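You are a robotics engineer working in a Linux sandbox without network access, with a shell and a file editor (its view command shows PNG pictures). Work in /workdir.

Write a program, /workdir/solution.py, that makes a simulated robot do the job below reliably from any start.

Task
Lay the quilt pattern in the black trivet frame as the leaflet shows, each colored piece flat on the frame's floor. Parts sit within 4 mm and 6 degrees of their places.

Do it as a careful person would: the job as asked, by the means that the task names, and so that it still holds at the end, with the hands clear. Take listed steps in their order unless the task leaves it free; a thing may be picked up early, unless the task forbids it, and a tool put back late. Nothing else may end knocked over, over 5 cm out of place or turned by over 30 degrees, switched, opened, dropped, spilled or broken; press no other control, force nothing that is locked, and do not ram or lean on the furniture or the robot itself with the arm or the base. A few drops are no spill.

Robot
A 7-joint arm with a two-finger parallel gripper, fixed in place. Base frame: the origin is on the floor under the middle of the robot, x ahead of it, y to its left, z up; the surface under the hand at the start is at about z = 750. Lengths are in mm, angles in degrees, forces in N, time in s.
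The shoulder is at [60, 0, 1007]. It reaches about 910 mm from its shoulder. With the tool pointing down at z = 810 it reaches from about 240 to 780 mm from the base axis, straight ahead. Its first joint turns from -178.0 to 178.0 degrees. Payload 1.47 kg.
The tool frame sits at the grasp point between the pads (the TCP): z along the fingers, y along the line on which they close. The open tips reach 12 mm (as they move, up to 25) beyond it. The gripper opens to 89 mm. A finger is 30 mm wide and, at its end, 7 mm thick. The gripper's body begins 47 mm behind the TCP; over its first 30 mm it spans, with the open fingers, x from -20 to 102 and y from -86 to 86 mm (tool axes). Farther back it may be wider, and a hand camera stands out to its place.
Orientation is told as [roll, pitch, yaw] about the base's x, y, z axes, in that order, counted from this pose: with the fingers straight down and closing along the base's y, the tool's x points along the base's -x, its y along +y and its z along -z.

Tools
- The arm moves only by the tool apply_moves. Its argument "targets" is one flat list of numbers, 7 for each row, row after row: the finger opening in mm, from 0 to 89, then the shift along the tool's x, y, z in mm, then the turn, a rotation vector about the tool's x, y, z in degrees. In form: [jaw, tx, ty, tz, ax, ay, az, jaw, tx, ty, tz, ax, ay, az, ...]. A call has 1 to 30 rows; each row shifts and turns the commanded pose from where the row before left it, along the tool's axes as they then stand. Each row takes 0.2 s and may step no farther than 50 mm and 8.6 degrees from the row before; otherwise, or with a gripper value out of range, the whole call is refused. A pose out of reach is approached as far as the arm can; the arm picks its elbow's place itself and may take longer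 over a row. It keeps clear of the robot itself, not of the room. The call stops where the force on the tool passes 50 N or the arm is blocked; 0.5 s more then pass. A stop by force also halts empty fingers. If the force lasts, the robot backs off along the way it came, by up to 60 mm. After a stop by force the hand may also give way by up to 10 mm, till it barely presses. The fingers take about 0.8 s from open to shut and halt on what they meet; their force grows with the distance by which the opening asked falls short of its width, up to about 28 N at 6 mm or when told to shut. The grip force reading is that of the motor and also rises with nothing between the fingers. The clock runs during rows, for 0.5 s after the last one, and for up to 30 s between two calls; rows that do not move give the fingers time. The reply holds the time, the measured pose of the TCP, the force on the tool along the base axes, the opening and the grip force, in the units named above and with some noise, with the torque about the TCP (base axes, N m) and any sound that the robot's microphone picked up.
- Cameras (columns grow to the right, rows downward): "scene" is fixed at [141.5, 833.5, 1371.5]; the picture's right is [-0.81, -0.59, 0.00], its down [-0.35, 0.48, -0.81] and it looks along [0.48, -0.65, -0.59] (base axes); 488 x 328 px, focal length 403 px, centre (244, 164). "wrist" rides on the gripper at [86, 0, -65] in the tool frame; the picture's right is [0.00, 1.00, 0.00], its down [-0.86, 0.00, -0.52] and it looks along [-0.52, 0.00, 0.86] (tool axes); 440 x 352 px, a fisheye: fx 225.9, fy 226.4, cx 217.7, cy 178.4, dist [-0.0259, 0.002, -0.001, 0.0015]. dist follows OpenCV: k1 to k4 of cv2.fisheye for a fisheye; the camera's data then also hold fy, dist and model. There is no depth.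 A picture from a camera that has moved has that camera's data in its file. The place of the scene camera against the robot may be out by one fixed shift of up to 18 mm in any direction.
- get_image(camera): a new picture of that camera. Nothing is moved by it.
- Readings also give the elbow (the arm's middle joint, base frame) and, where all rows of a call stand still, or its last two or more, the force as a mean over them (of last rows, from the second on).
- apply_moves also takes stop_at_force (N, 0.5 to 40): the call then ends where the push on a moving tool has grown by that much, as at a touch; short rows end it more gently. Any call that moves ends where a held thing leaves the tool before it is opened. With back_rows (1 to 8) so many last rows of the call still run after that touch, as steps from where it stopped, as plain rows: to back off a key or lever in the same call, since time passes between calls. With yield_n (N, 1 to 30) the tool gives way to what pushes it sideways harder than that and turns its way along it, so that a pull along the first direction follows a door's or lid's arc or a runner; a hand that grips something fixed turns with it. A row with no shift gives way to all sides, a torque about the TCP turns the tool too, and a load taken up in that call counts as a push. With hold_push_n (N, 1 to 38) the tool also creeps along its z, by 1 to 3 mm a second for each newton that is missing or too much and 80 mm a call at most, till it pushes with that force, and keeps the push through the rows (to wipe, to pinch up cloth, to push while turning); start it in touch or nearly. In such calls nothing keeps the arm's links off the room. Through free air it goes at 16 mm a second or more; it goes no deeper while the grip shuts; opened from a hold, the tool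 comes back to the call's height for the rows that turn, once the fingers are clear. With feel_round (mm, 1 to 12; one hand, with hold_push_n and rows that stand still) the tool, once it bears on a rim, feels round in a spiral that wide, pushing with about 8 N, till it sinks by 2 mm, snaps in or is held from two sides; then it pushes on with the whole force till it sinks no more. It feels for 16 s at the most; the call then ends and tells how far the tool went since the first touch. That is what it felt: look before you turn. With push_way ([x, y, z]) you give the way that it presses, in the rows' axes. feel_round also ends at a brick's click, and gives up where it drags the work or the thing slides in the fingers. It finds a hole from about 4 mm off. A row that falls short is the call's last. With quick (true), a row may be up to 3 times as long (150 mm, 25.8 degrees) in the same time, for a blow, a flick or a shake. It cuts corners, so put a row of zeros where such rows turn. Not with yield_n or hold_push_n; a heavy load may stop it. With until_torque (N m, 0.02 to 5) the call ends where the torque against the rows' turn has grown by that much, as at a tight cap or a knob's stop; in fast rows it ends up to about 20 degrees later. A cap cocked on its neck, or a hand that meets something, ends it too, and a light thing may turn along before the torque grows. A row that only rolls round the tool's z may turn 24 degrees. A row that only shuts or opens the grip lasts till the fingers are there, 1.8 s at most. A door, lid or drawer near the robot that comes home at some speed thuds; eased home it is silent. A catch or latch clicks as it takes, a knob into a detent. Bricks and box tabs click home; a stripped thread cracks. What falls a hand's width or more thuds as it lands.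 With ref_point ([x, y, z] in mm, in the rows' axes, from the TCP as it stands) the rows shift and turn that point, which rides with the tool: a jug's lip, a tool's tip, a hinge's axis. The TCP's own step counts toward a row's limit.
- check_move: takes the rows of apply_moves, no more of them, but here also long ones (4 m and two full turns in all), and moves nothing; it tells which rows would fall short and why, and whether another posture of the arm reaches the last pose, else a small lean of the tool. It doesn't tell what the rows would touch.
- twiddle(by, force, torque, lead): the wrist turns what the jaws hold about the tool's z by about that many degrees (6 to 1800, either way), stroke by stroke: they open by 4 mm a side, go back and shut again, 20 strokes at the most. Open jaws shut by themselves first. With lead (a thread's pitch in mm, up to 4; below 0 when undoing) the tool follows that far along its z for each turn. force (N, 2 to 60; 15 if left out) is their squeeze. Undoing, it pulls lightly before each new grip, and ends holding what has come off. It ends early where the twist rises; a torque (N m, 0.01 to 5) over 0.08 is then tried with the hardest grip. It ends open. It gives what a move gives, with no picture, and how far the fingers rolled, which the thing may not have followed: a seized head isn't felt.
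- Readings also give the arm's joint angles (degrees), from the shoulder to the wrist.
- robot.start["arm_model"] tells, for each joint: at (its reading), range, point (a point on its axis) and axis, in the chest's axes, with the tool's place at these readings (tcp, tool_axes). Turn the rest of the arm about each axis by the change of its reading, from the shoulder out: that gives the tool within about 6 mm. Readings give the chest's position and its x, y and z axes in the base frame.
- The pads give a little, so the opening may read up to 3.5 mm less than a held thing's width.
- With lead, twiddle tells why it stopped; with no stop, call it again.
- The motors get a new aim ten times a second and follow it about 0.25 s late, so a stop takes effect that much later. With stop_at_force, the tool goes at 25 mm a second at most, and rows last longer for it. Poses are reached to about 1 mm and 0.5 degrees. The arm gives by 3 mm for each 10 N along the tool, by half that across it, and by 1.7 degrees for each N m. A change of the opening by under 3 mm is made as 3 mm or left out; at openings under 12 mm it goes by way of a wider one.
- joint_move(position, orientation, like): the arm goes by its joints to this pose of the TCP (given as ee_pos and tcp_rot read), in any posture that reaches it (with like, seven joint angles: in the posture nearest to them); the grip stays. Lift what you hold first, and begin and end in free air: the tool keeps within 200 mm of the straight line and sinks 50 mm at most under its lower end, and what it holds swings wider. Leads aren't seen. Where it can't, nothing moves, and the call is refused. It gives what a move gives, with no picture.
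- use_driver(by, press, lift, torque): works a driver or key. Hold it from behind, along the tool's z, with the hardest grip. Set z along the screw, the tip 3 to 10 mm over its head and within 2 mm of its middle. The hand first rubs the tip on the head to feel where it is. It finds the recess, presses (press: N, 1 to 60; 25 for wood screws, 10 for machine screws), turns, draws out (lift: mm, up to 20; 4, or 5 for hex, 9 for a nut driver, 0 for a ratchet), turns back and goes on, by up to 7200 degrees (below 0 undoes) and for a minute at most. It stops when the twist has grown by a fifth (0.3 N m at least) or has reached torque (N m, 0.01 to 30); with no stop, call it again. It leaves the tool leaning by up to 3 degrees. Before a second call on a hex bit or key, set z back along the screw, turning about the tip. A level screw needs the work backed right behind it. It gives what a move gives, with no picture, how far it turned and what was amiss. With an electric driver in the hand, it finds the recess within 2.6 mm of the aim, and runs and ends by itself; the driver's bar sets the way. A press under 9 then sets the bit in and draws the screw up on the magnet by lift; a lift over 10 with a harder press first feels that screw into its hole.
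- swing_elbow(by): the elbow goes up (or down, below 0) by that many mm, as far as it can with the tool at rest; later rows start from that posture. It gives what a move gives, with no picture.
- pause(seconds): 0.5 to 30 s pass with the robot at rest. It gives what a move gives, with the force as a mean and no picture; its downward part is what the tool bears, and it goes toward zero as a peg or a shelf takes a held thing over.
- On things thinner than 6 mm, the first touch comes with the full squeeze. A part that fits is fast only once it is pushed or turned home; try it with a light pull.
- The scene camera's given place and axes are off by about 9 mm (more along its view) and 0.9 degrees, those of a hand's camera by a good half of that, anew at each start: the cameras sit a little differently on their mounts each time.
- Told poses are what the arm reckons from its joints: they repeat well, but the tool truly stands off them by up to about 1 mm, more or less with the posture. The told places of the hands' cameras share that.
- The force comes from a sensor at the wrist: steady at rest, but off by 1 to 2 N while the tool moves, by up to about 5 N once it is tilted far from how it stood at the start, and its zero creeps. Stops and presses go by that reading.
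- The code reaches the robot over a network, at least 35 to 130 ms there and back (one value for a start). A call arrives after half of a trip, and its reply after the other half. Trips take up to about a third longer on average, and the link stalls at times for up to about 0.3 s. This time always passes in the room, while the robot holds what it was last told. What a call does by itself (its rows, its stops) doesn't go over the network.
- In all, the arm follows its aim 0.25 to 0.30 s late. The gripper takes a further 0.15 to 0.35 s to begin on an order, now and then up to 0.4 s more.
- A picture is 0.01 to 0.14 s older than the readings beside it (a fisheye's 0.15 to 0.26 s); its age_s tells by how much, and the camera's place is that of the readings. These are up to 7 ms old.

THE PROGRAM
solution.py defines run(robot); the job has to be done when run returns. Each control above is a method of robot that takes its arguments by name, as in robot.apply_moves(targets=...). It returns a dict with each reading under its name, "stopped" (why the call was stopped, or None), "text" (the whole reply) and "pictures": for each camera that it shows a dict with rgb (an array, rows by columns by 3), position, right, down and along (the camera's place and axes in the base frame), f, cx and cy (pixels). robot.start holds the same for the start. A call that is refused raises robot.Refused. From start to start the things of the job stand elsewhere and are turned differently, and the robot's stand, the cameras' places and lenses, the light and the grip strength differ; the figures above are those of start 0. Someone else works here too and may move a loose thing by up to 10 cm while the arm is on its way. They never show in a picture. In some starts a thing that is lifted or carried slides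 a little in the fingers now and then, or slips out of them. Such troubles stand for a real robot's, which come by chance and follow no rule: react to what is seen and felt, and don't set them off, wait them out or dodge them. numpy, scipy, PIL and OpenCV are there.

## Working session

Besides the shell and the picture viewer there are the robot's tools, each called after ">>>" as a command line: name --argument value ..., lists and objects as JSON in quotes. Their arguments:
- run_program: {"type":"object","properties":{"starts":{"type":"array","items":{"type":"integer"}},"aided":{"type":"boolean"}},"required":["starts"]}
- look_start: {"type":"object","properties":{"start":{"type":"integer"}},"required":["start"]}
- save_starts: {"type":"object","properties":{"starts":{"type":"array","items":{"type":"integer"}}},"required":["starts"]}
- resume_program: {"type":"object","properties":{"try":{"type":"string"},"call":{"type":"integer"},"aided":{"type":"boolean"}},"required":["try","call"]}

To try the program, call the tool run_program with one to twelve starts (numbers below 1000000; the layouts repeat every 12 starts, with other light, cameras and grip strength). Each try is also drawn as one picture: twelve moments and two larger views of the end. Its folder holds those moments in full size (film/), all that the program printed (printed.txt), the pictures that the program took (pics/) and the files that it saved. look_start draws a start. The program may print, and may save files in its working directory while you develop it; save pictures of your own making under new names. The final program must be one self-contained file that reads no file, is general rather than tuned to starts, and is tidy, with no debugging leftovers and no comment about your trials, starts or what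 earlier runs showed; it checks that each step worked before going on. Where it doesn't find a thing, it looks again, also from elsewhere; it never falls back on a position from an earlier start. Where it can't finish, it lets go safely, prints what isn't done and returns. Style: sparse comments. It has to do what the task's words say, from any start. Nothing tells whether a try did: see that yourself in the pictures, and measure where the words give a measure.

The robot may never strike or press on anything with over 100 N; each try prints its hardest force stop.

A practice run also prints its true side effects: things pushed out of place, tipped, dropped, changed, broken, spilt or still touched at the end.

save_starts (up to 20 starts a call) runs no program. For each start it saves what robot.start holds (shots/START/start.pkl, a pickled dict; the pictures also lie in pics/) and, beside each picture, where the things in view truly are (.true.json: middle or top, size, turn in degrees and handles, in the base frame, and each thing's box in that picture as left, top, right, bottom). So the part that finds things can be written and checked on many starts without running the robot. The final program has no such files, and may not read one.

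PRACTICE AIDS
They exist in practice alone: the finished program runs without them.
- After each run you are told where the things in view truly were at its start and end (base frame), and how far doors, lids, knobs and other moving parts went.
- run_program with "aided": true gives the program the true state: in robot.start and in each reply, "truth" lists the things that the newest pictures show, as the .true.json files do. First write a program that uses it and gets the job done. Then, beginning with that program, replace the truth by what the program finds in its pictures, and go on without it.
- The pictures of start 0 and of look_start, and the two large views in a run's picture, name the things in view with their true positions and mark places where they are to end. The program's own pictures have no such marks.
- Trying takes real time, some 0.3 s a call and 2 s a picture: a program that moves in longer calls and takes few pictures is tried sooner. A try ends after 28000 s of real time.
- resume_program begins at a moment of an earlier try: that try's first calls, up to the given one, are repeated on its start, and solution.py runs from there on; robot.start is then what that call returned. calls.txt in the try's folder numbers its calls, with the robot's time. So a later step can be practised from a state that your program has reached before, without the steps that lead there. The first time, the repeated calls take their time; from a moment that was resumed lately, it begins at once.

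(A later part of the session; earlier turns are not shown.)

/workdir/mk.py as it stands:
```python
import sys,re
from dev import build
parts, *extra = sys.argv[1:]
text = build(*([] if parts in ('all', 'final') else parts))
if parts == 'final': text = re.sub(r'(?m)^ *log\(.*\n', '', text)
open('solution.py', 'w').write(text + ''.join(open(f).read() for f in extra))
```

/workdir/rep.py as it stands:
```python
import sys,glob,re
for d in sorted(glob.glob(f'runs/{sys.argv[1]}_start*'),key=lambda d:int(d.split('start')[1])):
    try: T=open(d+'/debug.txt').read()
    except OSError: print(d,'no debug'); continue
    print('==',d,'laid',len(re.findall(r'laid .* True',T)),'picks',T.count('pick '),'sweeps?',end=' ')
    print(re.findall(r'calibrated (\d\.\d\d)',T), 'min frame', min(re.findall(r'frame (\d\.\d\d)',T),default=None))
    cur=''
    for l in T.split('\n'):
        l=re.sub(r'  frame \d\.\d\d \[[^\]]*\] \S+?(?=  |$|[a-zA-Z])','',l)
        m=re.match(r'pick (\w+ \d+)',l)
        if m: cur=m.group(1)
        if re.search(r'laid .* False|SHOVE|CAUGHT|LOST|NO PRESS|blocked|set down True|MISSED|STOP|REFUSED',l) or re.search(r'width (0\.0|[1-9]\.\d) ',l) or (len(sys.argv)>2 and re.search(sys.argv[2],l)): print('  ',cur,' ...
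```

>>> run_program --starts '[134,124,126]'

```text
start 134: the program ran to its end; ended at 1400 s after 1101 calls; force stops 0; side effects: none; picture: runs/052_start134/film.png
truly, at the start (base frame, mm): trivet frame middle [582.0, 50.0, 756.0], turned 75.0 degrees; square inlay block middle [690.0, -321.0, 764.0], turned 45.0 degrees; short inlay log middle [530.0, 187.0, 758.0], turned 159.0 degrees; long inlay log middle [731.0, -145.0, 764.0], turned -132.0 degrees; short inlay log middle [806.0, 332.0, 756.0], turned 113.0 degrees; long inlay log middle [786.0, 424.0, 762.0], turned 162.0 degrees; short inlay log middle [754.0, -313.0, 764.0], turned -73.0 degrees; long inlay log middle [534.0, 239.0, 764.0], turned -174.0 degrees; short inlay log middle [700.0, 269.0, 764.0], turned -90.0 degrees; long inlay log middle [747.0, -227.0, 764.0], turned 44.0 degrees; short inlay log middle [630.0, 427.0, 764.0], turned -49.0 degrees; long inlay log middle [526.0, 467.0, 756.0], turned -177.0 degrees; short inlay log middle [650.0, 231.0, 764.0], turned -73.0 degrees; long inlay log middle [684.0, -173.0, 764.0], turned -92.0 degrees; short inlay log middle [602.0, 293.0, 764.0], turned -90.0 degrees; long inlay log middle [639.0, -269.0, 764.0], turned -101.0 degrees
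truly, at the end (base frame, mm): trivet frame middle [582.0, 50.0, 756.0], turned 75.0 degrees; square inlay block middle [581.0, 49.0, 762.0], turned 74.0 degrees; short inlay log middle [576.0, 30.0, 762.0], turned 165.0 degrees; long inlay log middle [560.0, 49.0, 762.0], turned -105.0 degrees; short inlay log middle [580.0, 72.0, 762.0], turned -15.0 degrees; long inlay log middle [601.0, 44.0, 762.0], turned -105.0 degrees; short inlay log middle [572.0, 15.0, 762.0], turned -15.0 degrees; long inlay log middle [544.0, 53.0, 762.0], turned -105.0 degrees; short inlay log middle [583.0, 87.0, 762.0], turned 165.0 degrees; long inlay log middle [617.0, 41.0, 762.0], turned 75.0 degrees; short inlay log middle [568.0, 0.0, 762.0], turned -15.0 degrees; long inlay log middle [529.0, 56.0, 762.0], turned -105.0 degrees; short inlay log middle [587.0, 103.0, 762.0], turned 165.0 degrees; long inlay log middle [632.0, 37.0, 762.0], turned 75.0 degrees; short inlay log middle [564.0, -16.0, 762.0], turned 165.0 degrees; long inlay log middle [514.0, 60.0, 762.0], turned 75.0 degrees
The quilt is laid.

start 124: the program ran to its end; ended at 1383 s after 1102 calls; force stops 0; side effects: none; picture: runs/052_start124/film.png
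truly, at the start (base frame, mm): trivet frame middle [622.0, 114.0, 756.0], turned -83.0 degrees; square inlay block middle [517.0, -296.0, 764.0], turned -12.0 degrees; short inlay log middle [489.0, 271.0, 764.0], turned -82.0 degrees; long inlay log middle [465.0, -125.0, 762.0], turned 66.0 degrees; short inlay log middle [655.0, 528.0, 761.0], turned -57.0 degrees; long inlay log middle [693.0, 469.0, 763.0], turned 24.0 degrees; short inlay log middle [663.0, -280.0, 764.0], turned -41.0 degrees; long inlay log middle [648.0, 238.0, 758.0], turned -178.0 degrees; short inlay log middle [642.0, 338.0, 764.0], turned -77.0 degrees; long inlay log middle [711.0, -184.0, 764.0], turned -44.0 degrees; short inlay log middle [523.0, 538.0, 756.0], turned 33.0 degrees; long inlay log middle [565.0, 429.0, 764.0], turned -82.0 degrees; short inlay log middle [676.0, 346.0, 764.0], turned -82.0 degrees; long inlay log middle [650.0, -59.0, 764.0], turned 132.0 degrees; short inlay log middle [529.0, 333.0, 764.0], turned -82.0 degrees; long inlay log middle [583.0, -213.0, 764.0], turned -82.0 degrees
truly, at the end (base frame, mm): trivet frame middle [622.0, 114.0, 756.0], turned -83.0 degrees; square inlay block middle [621.0, 112.0, 762.0], turned 97.0 degrees; short inlay log middle [625.0, 93.0, 762.0], turned -173.0 degrees; long inlay log middle [602.0, 104.0, 762.0], turned 97.0 degrees; short inlay log middle [612.0, 134.0, 762.0], turned -173.0 degrees; long inlay log middle [643.0, 116.0, 762.0], turned 97.0 degrees; short inlay log middle [626.0, 77.0, 762.0], turned 7.0 degrees; long inlay log middle [587.0, 102.0, 762.0], turned -83.0 degrees; short inlay log middle [609.0, 149.0, 762.0], turned -173.0 degrees; long inlay log middle [658.0, 117.0, 762.0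], turned 97.0 degrees; short inlay log middle [628.0, 62.0, 762.0], turned 7.0 degrees; long inlay log middle [571.0, 99.0, 762.0], turned -83.0 degrees; short inlay log middle [608.0, 165.0, 762.0], turned -173.0 degrees; long inlay log middle [674.0, 119.0, 762.0], turned -83.0 degrees; short inlay log middle [630.0, 46.0, 762.0], turned -173.0 degrees; long inlay log middle [555.0, 98.0, 762.0], turned 97.0 degrees
The quilt is laid.

start 126: the program ran to its end; ended at 1519 s after 1182 calls; force stops 0; side effects: none; picture: runs/052_start126/film.png
truly, at the start (base frame, mm): trivet frame middle [512.0, 107.0, 756.0], turned -16.0 degrees; square inlay block middle [696.0, -264.0, 764.0], turned -13.0 degrees; short inlay log middle [467.0, 256.0, 759.0], turned -94.0 degrees; long inlay log middle [455.0, -168.0, 758.0], turned 82.0 degrees; short inlay log middle [472.0, 537.0, 756.0], turned 139.0 degrees; long inlay log middle [732.0, 438.0, 763.0], turned 6.0 degrees; short inlay log middle [643.0, -225.0, 764.0], turned 37.0 degrees; long inlay log middle [601.0, 311.0, 764.0], turned -90.0 degrees; short inlay log middle [650.0, 319.0, 764.0], turned -90.0 degrees; long inlay log middle [714.0, -146.0, 764.0], turned -96.0 degrees; short inlay log middle [696.0, 497.0, 764.0], turned -153.0 degrees; long inlay log middle [572.0, 461.0, 764.0], turned 76.0 degrees; short inlay log middle [723.0, 361.0, 764.0], turned -127.0 degrees; long inlay log middle [686.0, -34.0, 764.0], turned -49.0 degrees; short inlay log middle [553.0, 308.0, 764.0], turned -89.0 degrees; long inlay log middle [529.0, -284.0, 764.0], turned -6.0 degrees
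truly, at the end (base frame, mm): trivet frame middle [512.0, 107.0, 756.0], turned -16.0 degrees; square inlay block middle [513.0, 107.0, 762.0], turned -16.0 degrees; short inlay log middle [507.0, 87.0, 762.0], turned 164.0 degrees; long inlay log middle [490.0, 106.0, 762.0], turned -106.0 degrees; short inlay log middle [511.0, 129.0, 762.0], turned -16.0 degrees; long inlay log middle [532.0, 102.0, 762.0], turned 74.0 degrees; short inlay log middle [502.0, 72.0, 762.0], turned -16.0 degrees; long inlay log middle [475.0, 110.0, 762.0], turned -106.0 degrees; short inlay log middle [514.0, 144.0, 762.0], turned 164.0 degrees; long inlay log middle [547.0, 97.0, 762.0], turned 74.0 degrees; short inlay log middle [497.0, 57.0, 762.0], turned -16.0 degrees; long inlay log middle [460.0, 115.0, 762.0], turned 74.0 degrees; short inlay log middle [519.0, 160.0, 762.0], turned 164.0 degrees; long inlay log middle [562.0, 92.0, 762.0], turned 74.0 degrees; short inlay log middle [493.0, 41.0, 762.0], turned 164.0 degrees; long inlay log middle [444.0, 119.0, 762.0], turned 74.0 degrees
The quilt is laid.
```

```bash
cd /workdir; python3 rep.py 052 'FEEL.*False|TAKE|SHOVE|MISSED|LOST|CAUGHT|calibrated' | cut -c1-220 | head -80
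```

```text
== runs/052_start124 laid 17 picks 21 sweeps? ['0.91'] min frame 0.69
    | calibrated 0.9185667752442996 [-0.96  2.35  2.56 -0.51 -0.42  0.02] [622.1 113.8 750. ] -83.2 own 0.92 0.4
   blue 72 | CAUGHT lowering
   pink 72 | set down True [428.  98. 778.] [-0.3 -0.4 -0.4] [-0.3, -0.2, 0.5] [-23.1, 21.6, 16.6, 132.6, 44.4, 59.0, -58.8]
== runs/052_start126 laid 17 picks 25 sweeps? ['0.46'] min frame 0.72
    | calibrated 0.46747967479674796 [-3.08  0.1   1.35 -0.27 -0.1   0.37] [511.3 108.4 750. ] -105.8 own 0.95 1.3
   orange 136 | LOST at [ 529. -282.  825.] 208.4
   orange 136 | set down True [358. -42. 779.] [ 0.4  0.  -0. ] [0.2, -0.2, 0.6] [38.5, 12.5, -20.2, 146.2, -43.5, 58.8, 65.4]
   teal 56 | CAUGHT lowering
   yellow 40 | set down True [357. -42. 779.] [-0.1  0.4 -0. ] [0.1, -0.5, 0.6] [22.2, 12.0, -4.1, 145.7, -46.2, 61.3, 67.3]
   red 24 | lowered [0.7 0.1 5.6] [-0.4 -0.6  1.2] CAUGHT
== runs/052_start134 laid 17 picks 23 sweeps? ['0.88'] min frame 0.74
    | calibrated 0.8830188679245283 [ 7.82 -1.03  1.54 -0.7   0.13  0.18] [582.6  50.2 750. ] -104.9 own 0.89 0.6
   blue 88 | set down True [ 386. -125.  780.] [ 0.5 -0.5 -0.9] [0.1, 0.2, 0.2] [-14.5, 0.3, -6.5, 153.9, -0.3, 25.6, 0.4]
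   pink 56 | SHOVE teal 56 mm piece
   teal 56 | SHOVE teal 40 mm piece
   teal 40 | width 51.1 MISSED 1.1 err [-0.6  0.5 -0.5] [-0.2, -0.2, 0.0] held [-9.6  0.7 22.2]
   yellow 24 | set down True [388. 148. 779.] [-0.5  0.6 -1.1] [1.1, -0.7, -0.4] [53.3, 18.4, -6.3, 136.1, -47.6, 60.8, 63.0]
```

View /workdir/runs/052_start134/film.png

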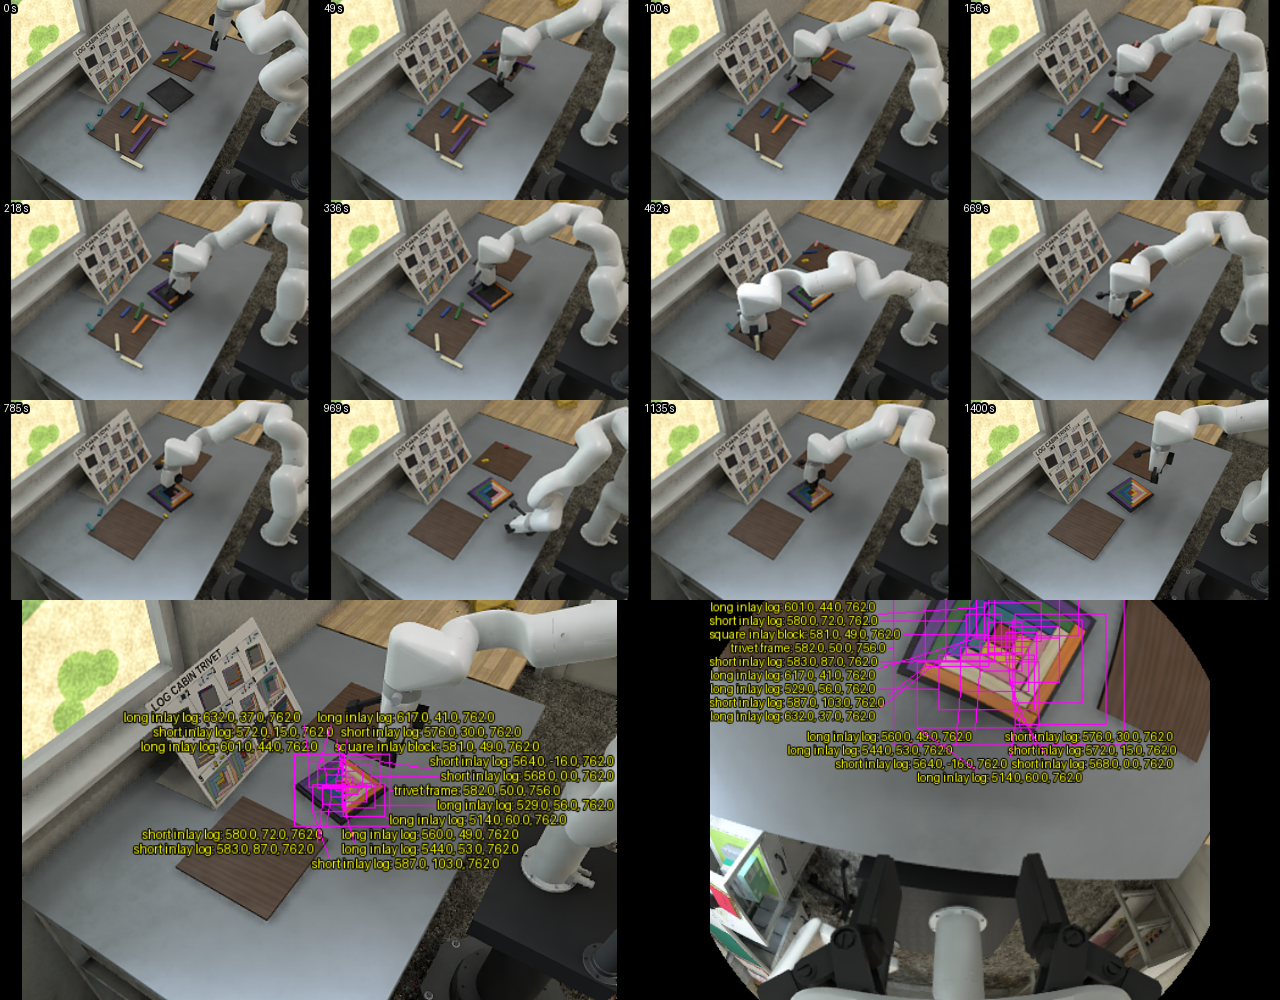

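```bash
cd /workdir && python3 mk.py final && python3 lint.py && cp solution.py final_v12.py; wc solution.py; sed -n 1,440p solution.py
```

```text
1641 lines; 0 over 120
triple blanks [] log 0
 1640 10001 76704 solution.py
"""Lays the log cabin quilt pattern in the trivet frame, in the leaflet's order."""
import functools
import itertools

import cv2
import numpy as np
from scipy.spatial.transform import Rotation

X, Y, Z = np.eye(3)
DOWN = np.diag([-1.0, 1.0, -1.0])
SHOULDER = np.array([60.0, 0.0, 1007.0])

TABLE = 750.0
THICK = 12.7


def turn(v):
    return cv2.Rodrigues(np.radians(np.asarray(v, float)))[0]


def rz(angle):
    return turn(Z * angle)


def rotvec(R):
    return Rotation.from_matrix(R).as_rotvec(degrees=True)


def norm(v):
    return float(np.linalg.norm(v))


def unit(v):
    return v / np.maximum(np.linalg.norm(v, axis=-1, keepdims=True), 1e-9)


def heading(v):
    return float(np.degrees(np.arctan2(v[1], v[0])))


def wrap(angle, period=360.0):
    return (angle + period / 2) % period - period / 2


def angle_between(a, b):
    return float(np.degrees(np.arccos(np.clip(unit(a) @ unit(b), -1, 1))))


SIGNS = np.array([[x, y, z] for x in (-1, 1) for y in (-1, 1) for z in (-1, 1)], float)


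class Box:
    """A cuboid: middle c, axes R (as columns) and half sizes."""

    def __init__(self, c, R, half):
        self.c, self.R, self.half = np.array(c, float), np.array(R, float), np.array(half, float)

    def world(self, points):
        return points @ self.R.T + self.c

    def local(self, points):
        return (points - self.c) @ self.R

    def grown(self, by):
        return Box(self.c, self.R, self.half + by)

    def carried(self, p, R):
        return Box(p + R @ self.c, R @ self.R, self.half)

    def seen_from(self, p, R):
        return Box(R.T @ (self.c - p), R.T @ self.R, self.half)

    def stepped(self, d):
        return Box(self.c + self.R @ d[:3], self.R @ turn(d[3:6]), self.half)

    def offset_from(self, other):
        return np.r_[other.local(self.c), rotvec(other.R.T @ self.R)]

    def distance(self, points):
        q = np.abs(self.local(points)) - self.half
        return np.linalg.norm(np.maximum(q, 0), axis=-1) + np.minimum(q.max(-1), 0)

    def entry(self, origin, rays):
        """How many of its own lengths each ray runs before it meets the box; infinite for a miss."""
        o, d = self.local(origin), rays @ self.R
        d = np.where(np.abs(d) < 1e-9, 1e-9, d)
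        a, b = (-self.half - o) / d, (self.half - o) / d
        near, far = np.minimum(a, b).max(-1), np.maximum(a, b).min(-1)
        return np.where((near < far) & (far > 0), near, np.inf)

    def blocks(self, origin, points):
        return self.entry(origin, points - origin) < 1

    @property
    def rise(self):
        return float(np.abs(self.R[2]) @ self.half)

    @property
    def yaw(self):
        return heading(self.R[:, 0])

    @property
    def tilt(self):
        return float(np.degrees(np.arccos(min(1.0, abs(self.R[2, 2])))))


def span(x, y, z):
    lo, hi = np.sort([x, y, z], axis=1).T
    return Box((lo + hi) / 2, np.eye(3), (hi - lo) / 2)


def tip_length(jaw):
    return float(np.interp(jaw, [0, 16, 24, 32, 50, 70, 89], [24.6, 25.25, 25.2, 24.8, 23.0, 18.8, 12.4]))


def hand_boxes(jaw):
    """Finger ends, finger roots, knuckles, links and body in the tool frame."""
    tip, inner = tip_length(jaw), jaw / 2
    parts = [(15, (inner, inner + 7), (tip - 20, tip)), (15, (inner, inner + 14.3), (tip - 50, tip - 7.6)),
             (19, (inner - 1, inner + 27), (tip - 70, tip - 43)), (19, (8, 52 + 0.39 * jaw), (-85, tip - 62))]
    boxes = [span((-x, x), np.multiply(y, side), z) for x, y, z in parts for side in (-1, 1)]
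    return boxes + [span((-24, 24), (-56, 56), (-100, -45)), span((-38, 38), (-50, 50), (-160, -75))]


def tool_axes(reading):
    return Rotation.from_euler("xyz", reading["tcp_rot"], degrees=True).as_matrix() @ DOWN


def picture_axes(picture):
    u, _, vt = np.linalg.svd(np.array([picture[k] for k in ("right", "down", "along")], float).T)
    return u @ vt


class Camera:
    """The fisheye on the hand; `error` corrects its stated mount (mm, degrees)."""

    def __init__(self, start):
        picture, R = start["pictures"]["wrist"], tool_axes(start)
        self.at = R.T @ (np.array(picture["position"]) - start["ee_pos"])
        self.axes = R.T @ picture_axes(picture)
        self.error, self.whites = np.zeros(6), []
        self.f = np.array([picture["f"], picture["fy"]])
        self.middle = np.array([picture["cx"], picture["cy"]])
        self.dist = np.array(picture["dist"], float)
        self.size = np.array(picture["rgb"].shape[1::-1])
        pixels = np.stack(np.meshgrid(*map(np.arange, self.size)), -1)
        xy = (pixels - self.middle) / self.f
        r = np.maximum(np.linalg.norm(xy, axis=-1), 1e-9)
        angles = np.linspace(0, 1.4, 300)
        theta = np.interp(r, self.bend(angles), angles)
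        self.rays = np.dstack([xy * (np.sin(theta) / r)[..., None], np.cos(theta)])
        self.lit = np.linalg.norm(pixels - self.size / 2, axis=-1) < 0.535 * self.size[0]

    def bend(self, theta):
        return theta * np.polyval([*self.dist[::-1], 1], theta ** 2)

    def pixels(self, q):
        r = np.maximum(np.hypot(q[..., 0], q[..., 1]), 1e-9)
        theta = np.minimum(np.arctan2(r, q[..., 2]), 1.4)
        return q[..., :2] * (self.bend(theta) / r)[..., None] * self.f + self.middle


# Per colour: (hue, saturation) from a lit top to a shaded side, spread, and brightness against the table's.
PALETTE = {
    "purple": ((-62, 0.09), (-57, 0.24), 0.020, (0.0, 1.4)),
    "orange": ((54, 0.20), (56, 0.43), 0.020, (0.15, 2.0)),
    "green": ((155, 0.075), (136, 0.26), 0.022, (0.0, 1.4)),
    "cream": ((73, 0.058), (68, 0.12), 0.012, (0.3, 3.0)),
    "blue": ((-108, 0.11), (-104, 0.33), 0.020, (0.0, 1.4)),
    "pink": ((20, 0.08), (30, 0.175), 0.014, (0.3, 3.0)),
    "teal": ((-146, 0.08), (-149, 0.27), 0.020, (0.0, 1.4)),
    "yellow": ((77, 0.17), (74, 0.39), 0.022, (0.15, 2.4)),
    "red": ((32, 0.195), (35, 0.58), 0.020, (0.0, 1.2)),
    "board": ((46, 0.06), (48, 0.15), 0.014, (0.0, 0.8)),
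    "grey": ((-125, 0.012), (55, 0.02), 0.013, (0.0, 3.0)),
}
COLOURS = list(PALETTE)


def opened(mask, size):
    return cv2.morphologyEx(mask.astype(np.uint8), cv2.MORPH_OPEN, np.ones((size, size), np.uint8))


def classify(rgb, white):
    """Each pixel's colour and brightness against a reference for white."""
    r, g, b = np.moveaxis(rgb / white.astype(np.float32), -1, 0)
    total = r + g + b
    u, v, light = (r - g) / total / 2 ** 0.5, (r + g - 2 * b) / total / 6 ** 0.5, total / 3
    grain = (0.35 / rgb.mean(2)) ** 2
    costs = []
    for *ends, spread, (dim, bright) in PALETTE.values():
        (u0, v0), (u1, v1) = [(s * float(np.cos(np.radians(h))), s * float(np.sin(np.radians(h)))) for h, s in ends]
        du, dv = u1 - u0, v1 - v0
        t = np.clip(((u - u0) * du + (v - v0) * dv) / (du * du + dv * dv), 0, 1)
        off = (u - u0 - t * du) ** 2 + (v - v0 - t * dv) ** 2
        costs.append(off / (spread ** 2 + grain) + ((light - np.clip(light, dim, bright)) / 0.08) ** 2)
    return np.argmin(costs, 0), light


def table_colour(shot, rgb):
    """The grey table's colour all over a picture: its usual cast, varied by the lamps as its bare parts show."""
    earlier, coarse = shot.camera.whites, np.s_[::4, ::4]
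    white = np.median(earlier, 0) if earlier else np.array([0, 0, 110.0])
    seen, spots = cv2.blur(rgb, (5, 5))[coarse], shot.on_plane(TABLE, coarse)
    cast, level = np.log(seen[..., [0, 2]] / seen[..., 1:2]), seen[..., 1]
    table = shot.sees(spots) & (np.hypot(spots[..., 0] - 550, spots[..., 1] - 90) < 480) & (spots[..., 0] < 800)
    table &= seen.max(-1) < 245
    ok = table & (np.abs(cast - white[:2]) < (0.1 if len(earlier) > 2 else 0.2)).all(-1)
    if ok.sum() > 150:
        ok &= level > 0.6 * np.percentile(level[ok], 90)
        white = np.median(np.dstack([cast, level])[ok], 0)
        earlier.append(white)
    labels, light = classify(seen, np.exp([white[0], 0, white[1]]) * white[2])
    bare = opened(table & (labels == COLOURS.index("grey")) & (light > 0.5), 7)[..., None]
    near = cv2.GaussianBlur(np.dstack([cast - white[:2], np.ones_like(level)]) * bare, (0, 0), 12)
    cast = white[:2] + near[..., :2] / (near[..., 2:] + 0.02)
    return cv2.resize(np.exp(np.insert(cast, 1, 0, axis=2)) * white[2], rgb.shape[1::-1])


class Shot:
    """One picture of the hand camera with the pose that it was taken from."""

    def __init__(self, camera, picture, reading):
        self.camera = camera
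        self.rgb = picture["rgb"].astype(np.float32)
        self.p = np.array(reading["ee_pos"], float)
        self.R = picture_axes(picture) @ camera.axes.T
        self.jaw = reading["gripper_width"]
        self.hand = [b.carried(self.p, self.R) for b in hand_boxes(self.jaw)]
        self.grey = self.rgb.mean(2)
        self.masked_for = self.free = None
        smooth = cv2.GaussianBlur(self.rgb, (0, 0), 0.8) + 0.5
        labels, self.light = classify(smooth, table_colour(self, smooth))
        self.labels = np.where(camera.lit, labels, -1).astype(np.int8)

    def mask(self, colour):
        return self.labels == COLOURS.index(colour)

    @property
    def eye(self):
        return self.p + self.R @ (self.camera.at + self.camera.error[:3])

    @property
    def axes(self):
        return self.R @ self.camera.axes @ turn(self.camera.error[3:])

    @property
    def unmasked(self):
        """Every third pixel's freedom from the hand and the lens's rim."""
        if self.masked_for is not self.camera.error:
            rays = self.camera.rays[1::3, 1::3]
            free = self.sees(self.eye + rays.reshape(-1, 3) @ self.axes.T * 400)
            self.masked_for, self.free = self.camera.error, free.reshape(rays.shape[:2]).astype(np.float32)
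        return self.free

    def project(self, points):
        return self.camera.pixels((points - self.eye) @ self.axes)

    def on_plane(self, z, where=np.s_[:]):
        d = self.camera.rays[where] @ self.axes.T
        return self.eye + d * ((z - self.eye[2]) / np.minimum(d[..., 2:], -1e-3))

    def sees(self, points, others=(), margin=1.5, border=4):
        uv, size, eye = self.project(points), self.camera.size, self.eye
        ok = ((uv > border) & (uv < size - 1 - border)).all(-1)
        ok &= np.linalg.norm(uv - size / 2, axis=-1) < 0.535 * size[0] - border
        for box in [b.grown(margin) for b in self.hand] + list(others):
            ok[ok] = ~box.blocks(eye, points[ok])
        return ok


def sample(image, uv):
    uv = np.asarray(uv, np.float32)
    if uv.size == 0:
        return np.zeros(uv.shape[:-1] + image.shape[2:], np.float32)
    grid = uv if uv.ndim == 3 else uv[:, None]
    if len(grid) > 30000:
        return np.concatenate([sample(image, part) for part in np.array_split(uv, 2)])
    values = cv2.remap(image, grid, None, cv2.INTER_LINEAR, borderMode=cv2.BORDER_REPLICATE)
    return values.reshape(uv.shape[:-1] + image.shape[2:])


def normals(shot, points, along, outward):
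    """Pixels of edge points, and the edge's normal in the picture on the `outward` side."""
    uv = shot.project(points)
    t = unit(shot.project(points + 0.3 * along) - uv)
    n = np.stack([t[:, 1], -t[:, 0]], -1)
    side = ((shot.project(points + 0.3 * outward) - uv) * n).sum(-1)
    return uv, n * np.where(side < 0, -1, 1)[:, None]


def profiles(image, uv, n, steps):
    line = uv[:, None] + n[:, None] * steps[:, None]
    t = np.stack([-n[:, 1], n[:, 0]], -1)[:, None]
    return sum(sample(image, line + k * t) for k in (-1.5, -0.5, 0.5, 1.5)) / 4


def peak(strength, steps, weight):
    """Place and height of each row's best local maximum."""
    a, b, c = strength[:, :-2], strength[:, 1:-1], strength[:, 2:]
    score = np.where((b >= a) & (b > c), b * weight[..., 1:-1], 0)
    rows, k = np.arange(len(b)), score.argmax(1)
    a, b, c = a[rows, k], b[rows, k], c[rows, k]
    shift = np.clip(0.5 * (a - c) / np.minimum(a - 2 * b + c, -1e-6), -1, 1)
    return steps[k + 1] + shift * (steps[1] - steps[0]), np.where(score[rows, k] > 0, b, 0)


def slope(profile):
    """Smoothed change per pixel along profiles sampled at half pixels; three samples shorter at each end."""
    p = profile
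    return (p[:, 6:] - p[:, :-6] + 2 * (p[:, 5:-1] - p[:, 1:-5]) + 1.5 * (p[:, 4:-2] - p[:, 2:-4])) / 8.5


class Marks:
    """Edge points of a model (in its own axes) with the pixels where a picture shows them."""

    def __init__(self, shot, points, uv, n, weight):
        self.shot, self.points, self.uv, self.n, self.weight = shot, points, uv, n, weight

    def misses(self, box):
        return ((self.shot.project(box.world(self.points)) - self.uv) * self.n).sum(-1)


def robust_step(misses, weight, prior, sigma, scale):
    """One reweighted Gauss-Newton step; `prior` is how far the state is from its expected value."""
    count = len(sigma)
    r = misses(np.zeros(count))
    J = np.stack([(misses(0.02 * e) - r) / 0.02 for e in np.eye(count)], -1)
    d, stiff = np.zeros(count), 1 / np.asarray(sigma, float) ** 2
    for _ in range(5):
        w = weight / (1 + ((r + J @ d) / scale) ** 2) ** 2
        H = (J.T * w) @ J + np.diag(stiff)
        d = -np.linalg.solve(H, J.T @ (w * r) + stiff * prior)
    return d, np.sqrt(np.diag(np.linalg.inv(H)))


def box_edges(box, shot):
    """Points on a box's visible edges: place, direction, outward side, on the outline or not, narrowest face (px)."""
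    eye, rows = box.local(shot.eye), []
    for k in range(3):
        a, b = (k + 1) % 3, (k + 2) % 3
        A, B, T = np.eye(3)[[a, b, k]]
        t = np.linspace(-1, 1, int(np.clip(box.half[k] / 2, 4, 16)))[:, None] * (box.half[k] - 2.2)
        for sa, sb in ((1, 1), (1, -1), (-1, 1), (-1, -1)):
            shows_a, shows_b = sa * eye[a] > box.half[a], sb * eye[b] > box.half[b]
            if shows_a or shows_b:
                da, db = A * sa * box.half[a], B * sb * box.half[b]
                across = [-2 * db if shows_a else -2 * da, -2 * da if shows_b else -2 * db]
                out = A * sa if shows_a and shows_b else A * sa + B * sb
                rest = np.r_[T, out, across[0], across[1], shows_a != shows_b]
                ray = np.abs(eye - da - db)
                normal = unit(A * sa + B * sb if shows_a and shows_b else A * sa * ray[b] + B * sb * ray[a])
                rounded = da + db + 0.9 * normal - (A * sa + B * sb)
                rows.append(np.c_[rounded + t * T, np.tile(rest, (len(t), 1))])
    rows = np.vstack(rows) if rows else np.zeros((0, 16))
    points = box.world(rows[:, :3])
    uv, n = normals(shot, points, rows[:, 3:6] @ box.R.T, rows[:, 6:9] @ box.R.T)
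    widths = [np.abs(((shot.project(points + rows[:, k:k + 3] @ box.R.T) - uv) * n).sum(1)) for k in (9, 12)]
    return rows[:, :3], uv, n, rows[:, 15] > 0, np.minimum(*widths)


def unobscured(shot, points, uv, n, others):
    """Edge points that are seen with some room on both sides of the edge."""
    step = (shot.axes[:, :2] @ n.T).T * (np.linalg.norm(points - shot.eye, axis=1) * 3 / shot.camera.f[0])[:, None]
    points = points + 3 * unit(shot.eye - points)
    seen = shot.sees(np.vstack([points + step, points - step]), others, margin=1.0)
    return seen[:len(uv)] & seen[len(uv):]


def piece_marks(shot, box, colour, others, reach):
    """Beyond a reach of 3 px the outline is sought in the colour labels, within it in the picture's edges."""
    points, uv, n, outline, width = box_edges(box, shot)
    ok = unobscured(shot, box.world(points), uv, n, others) & (outline if reach > 3 else outline | (width > 3))
    points, uv, n, outline, width = points[ok], uv[ok], n[ok], outline[ok], width[ok]
    steps = np.arange(-reach - 2, reach + 2.1, 0.5)
    near = np.exp(-0.5 * (steps[3:-3] / (0.6 * reach)) ** 2)
    if not len(points):
        return Marks(shot, points, uv, n, np.zeros(0))
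    if reach > 3:
        inside = cv2.blur(shot.mask(colour).astype(np.float32), (3, 3))
        shift, height = peak(-slope(profiles(inside, uv, n, steps)), steps[3:-3], near)
        weight = (height > 0.12) * 1.0
    else:
        change = slope(profiles(shot.rgb, uv, n, steps))
        grey = change.mean(-1, keepdims=True)
        strength = np.linalg.norm(grey + 2.0 * (change - grey), axis=-1)
        shift, height = peak(strength, steps[3:-3], near)
        weight = np.clip((height - 3) / 12, 0, 1) * np.where((width > 0.8) & (width < 3), 0.15, 1)
    return Marks(shot, points, uv + n * shift[:, None], n, weight)


def fit_box(box, colour, shots, others, sigma, reaches=(9, 6, 4, 2.5, 2, 1.5), expected=None):
    """Fits a piece to the pictures; sigma is the play of its place and turn along its own axes."""
    expected = expected or box
    others = [o for o in others if o.distance(box.c) < box.half.max() + 40]
    for reach in reaches:
        marks = [piece_marks(shot, box, colour, others, reach) for shot in shots]
        weight = np.concatenate([m.weight for m in marks])
        if np.count_nonzero(weight) < 6:
            return box, 0.0
        step, _ = robust_step(lambda d: np.concatenate([m.misses(box.stepped(d)) for m in marks]),
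                              weight, box.offset_from(expected), sigma, max(0.8, 0.6 * reach))
        box = box.stepped(step)
    misses = np.concatenate([m.misses(box) for m in marks])
    return box, float(np.mean((weight > 0) * np.exp(-0.5 * (misses / 0.6) ** 2)))


def overlap(box, colour, shots, others):
    """Shares of the box's image that show the colour, and of the colour around it that the box leaves out."""
    hit = area = stray = 0
    others = [o for o in others if o.distance(box.c) < box.half.max() + 50]
    for shot in shots:
        uv = shot.project(box.world(np.vstack([SIGNS, SIGNS * [0, 1, 1]]) * (box.half + 7)))
        lo, hi = [np.clip(e, 0, shot.camera.size).astype(int) for e in (uv.min(0), uv.max(0) + 1)]
        where, eye = np.s_[lo[1]:hi[1]:2, lo[0]:hi[0]:2], shot.eye
        rays = shot.camera.rays[where].reshape(-1, 3) @ shot.axes.T
        ok = (box.grown(7).entry(eye, rays) < np.inf) & shot.camera.lit[where].ravel()
        rays, shown = rays[ok], shot.mask(colour)[where].ravel()[ok]
        depth = box.grown(-1).entry(eye, rays)
        inner, outer = depth < np.inf, box.grown(1.5).entry(eye, rays) == np.inf
        for other in [b.grown(1.5) for b in shot.hand] + [o.grown(0.5) for o in others]:
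            meets = other.entry(eye, rays)
            inner &= meets > depth
            if other.half.max() < 80:
                outer &= meets == np.inf
        hit, area, stray = hit + np.sum(inner & shown), area + np.sum(inner), stray + np.sum(outer & shown)
    return hit / max(area, 8), stray / max(hit, 1)


def azimuth(p):
    return heading(p - SHOULDER)


def polar(radius, angle, z):
    return SHOULDER * [1, 1, 0] + rz(angle) @ [radius, 0, z]


def radius(p):
    return norm((p - SHOULDER)[:2])
```

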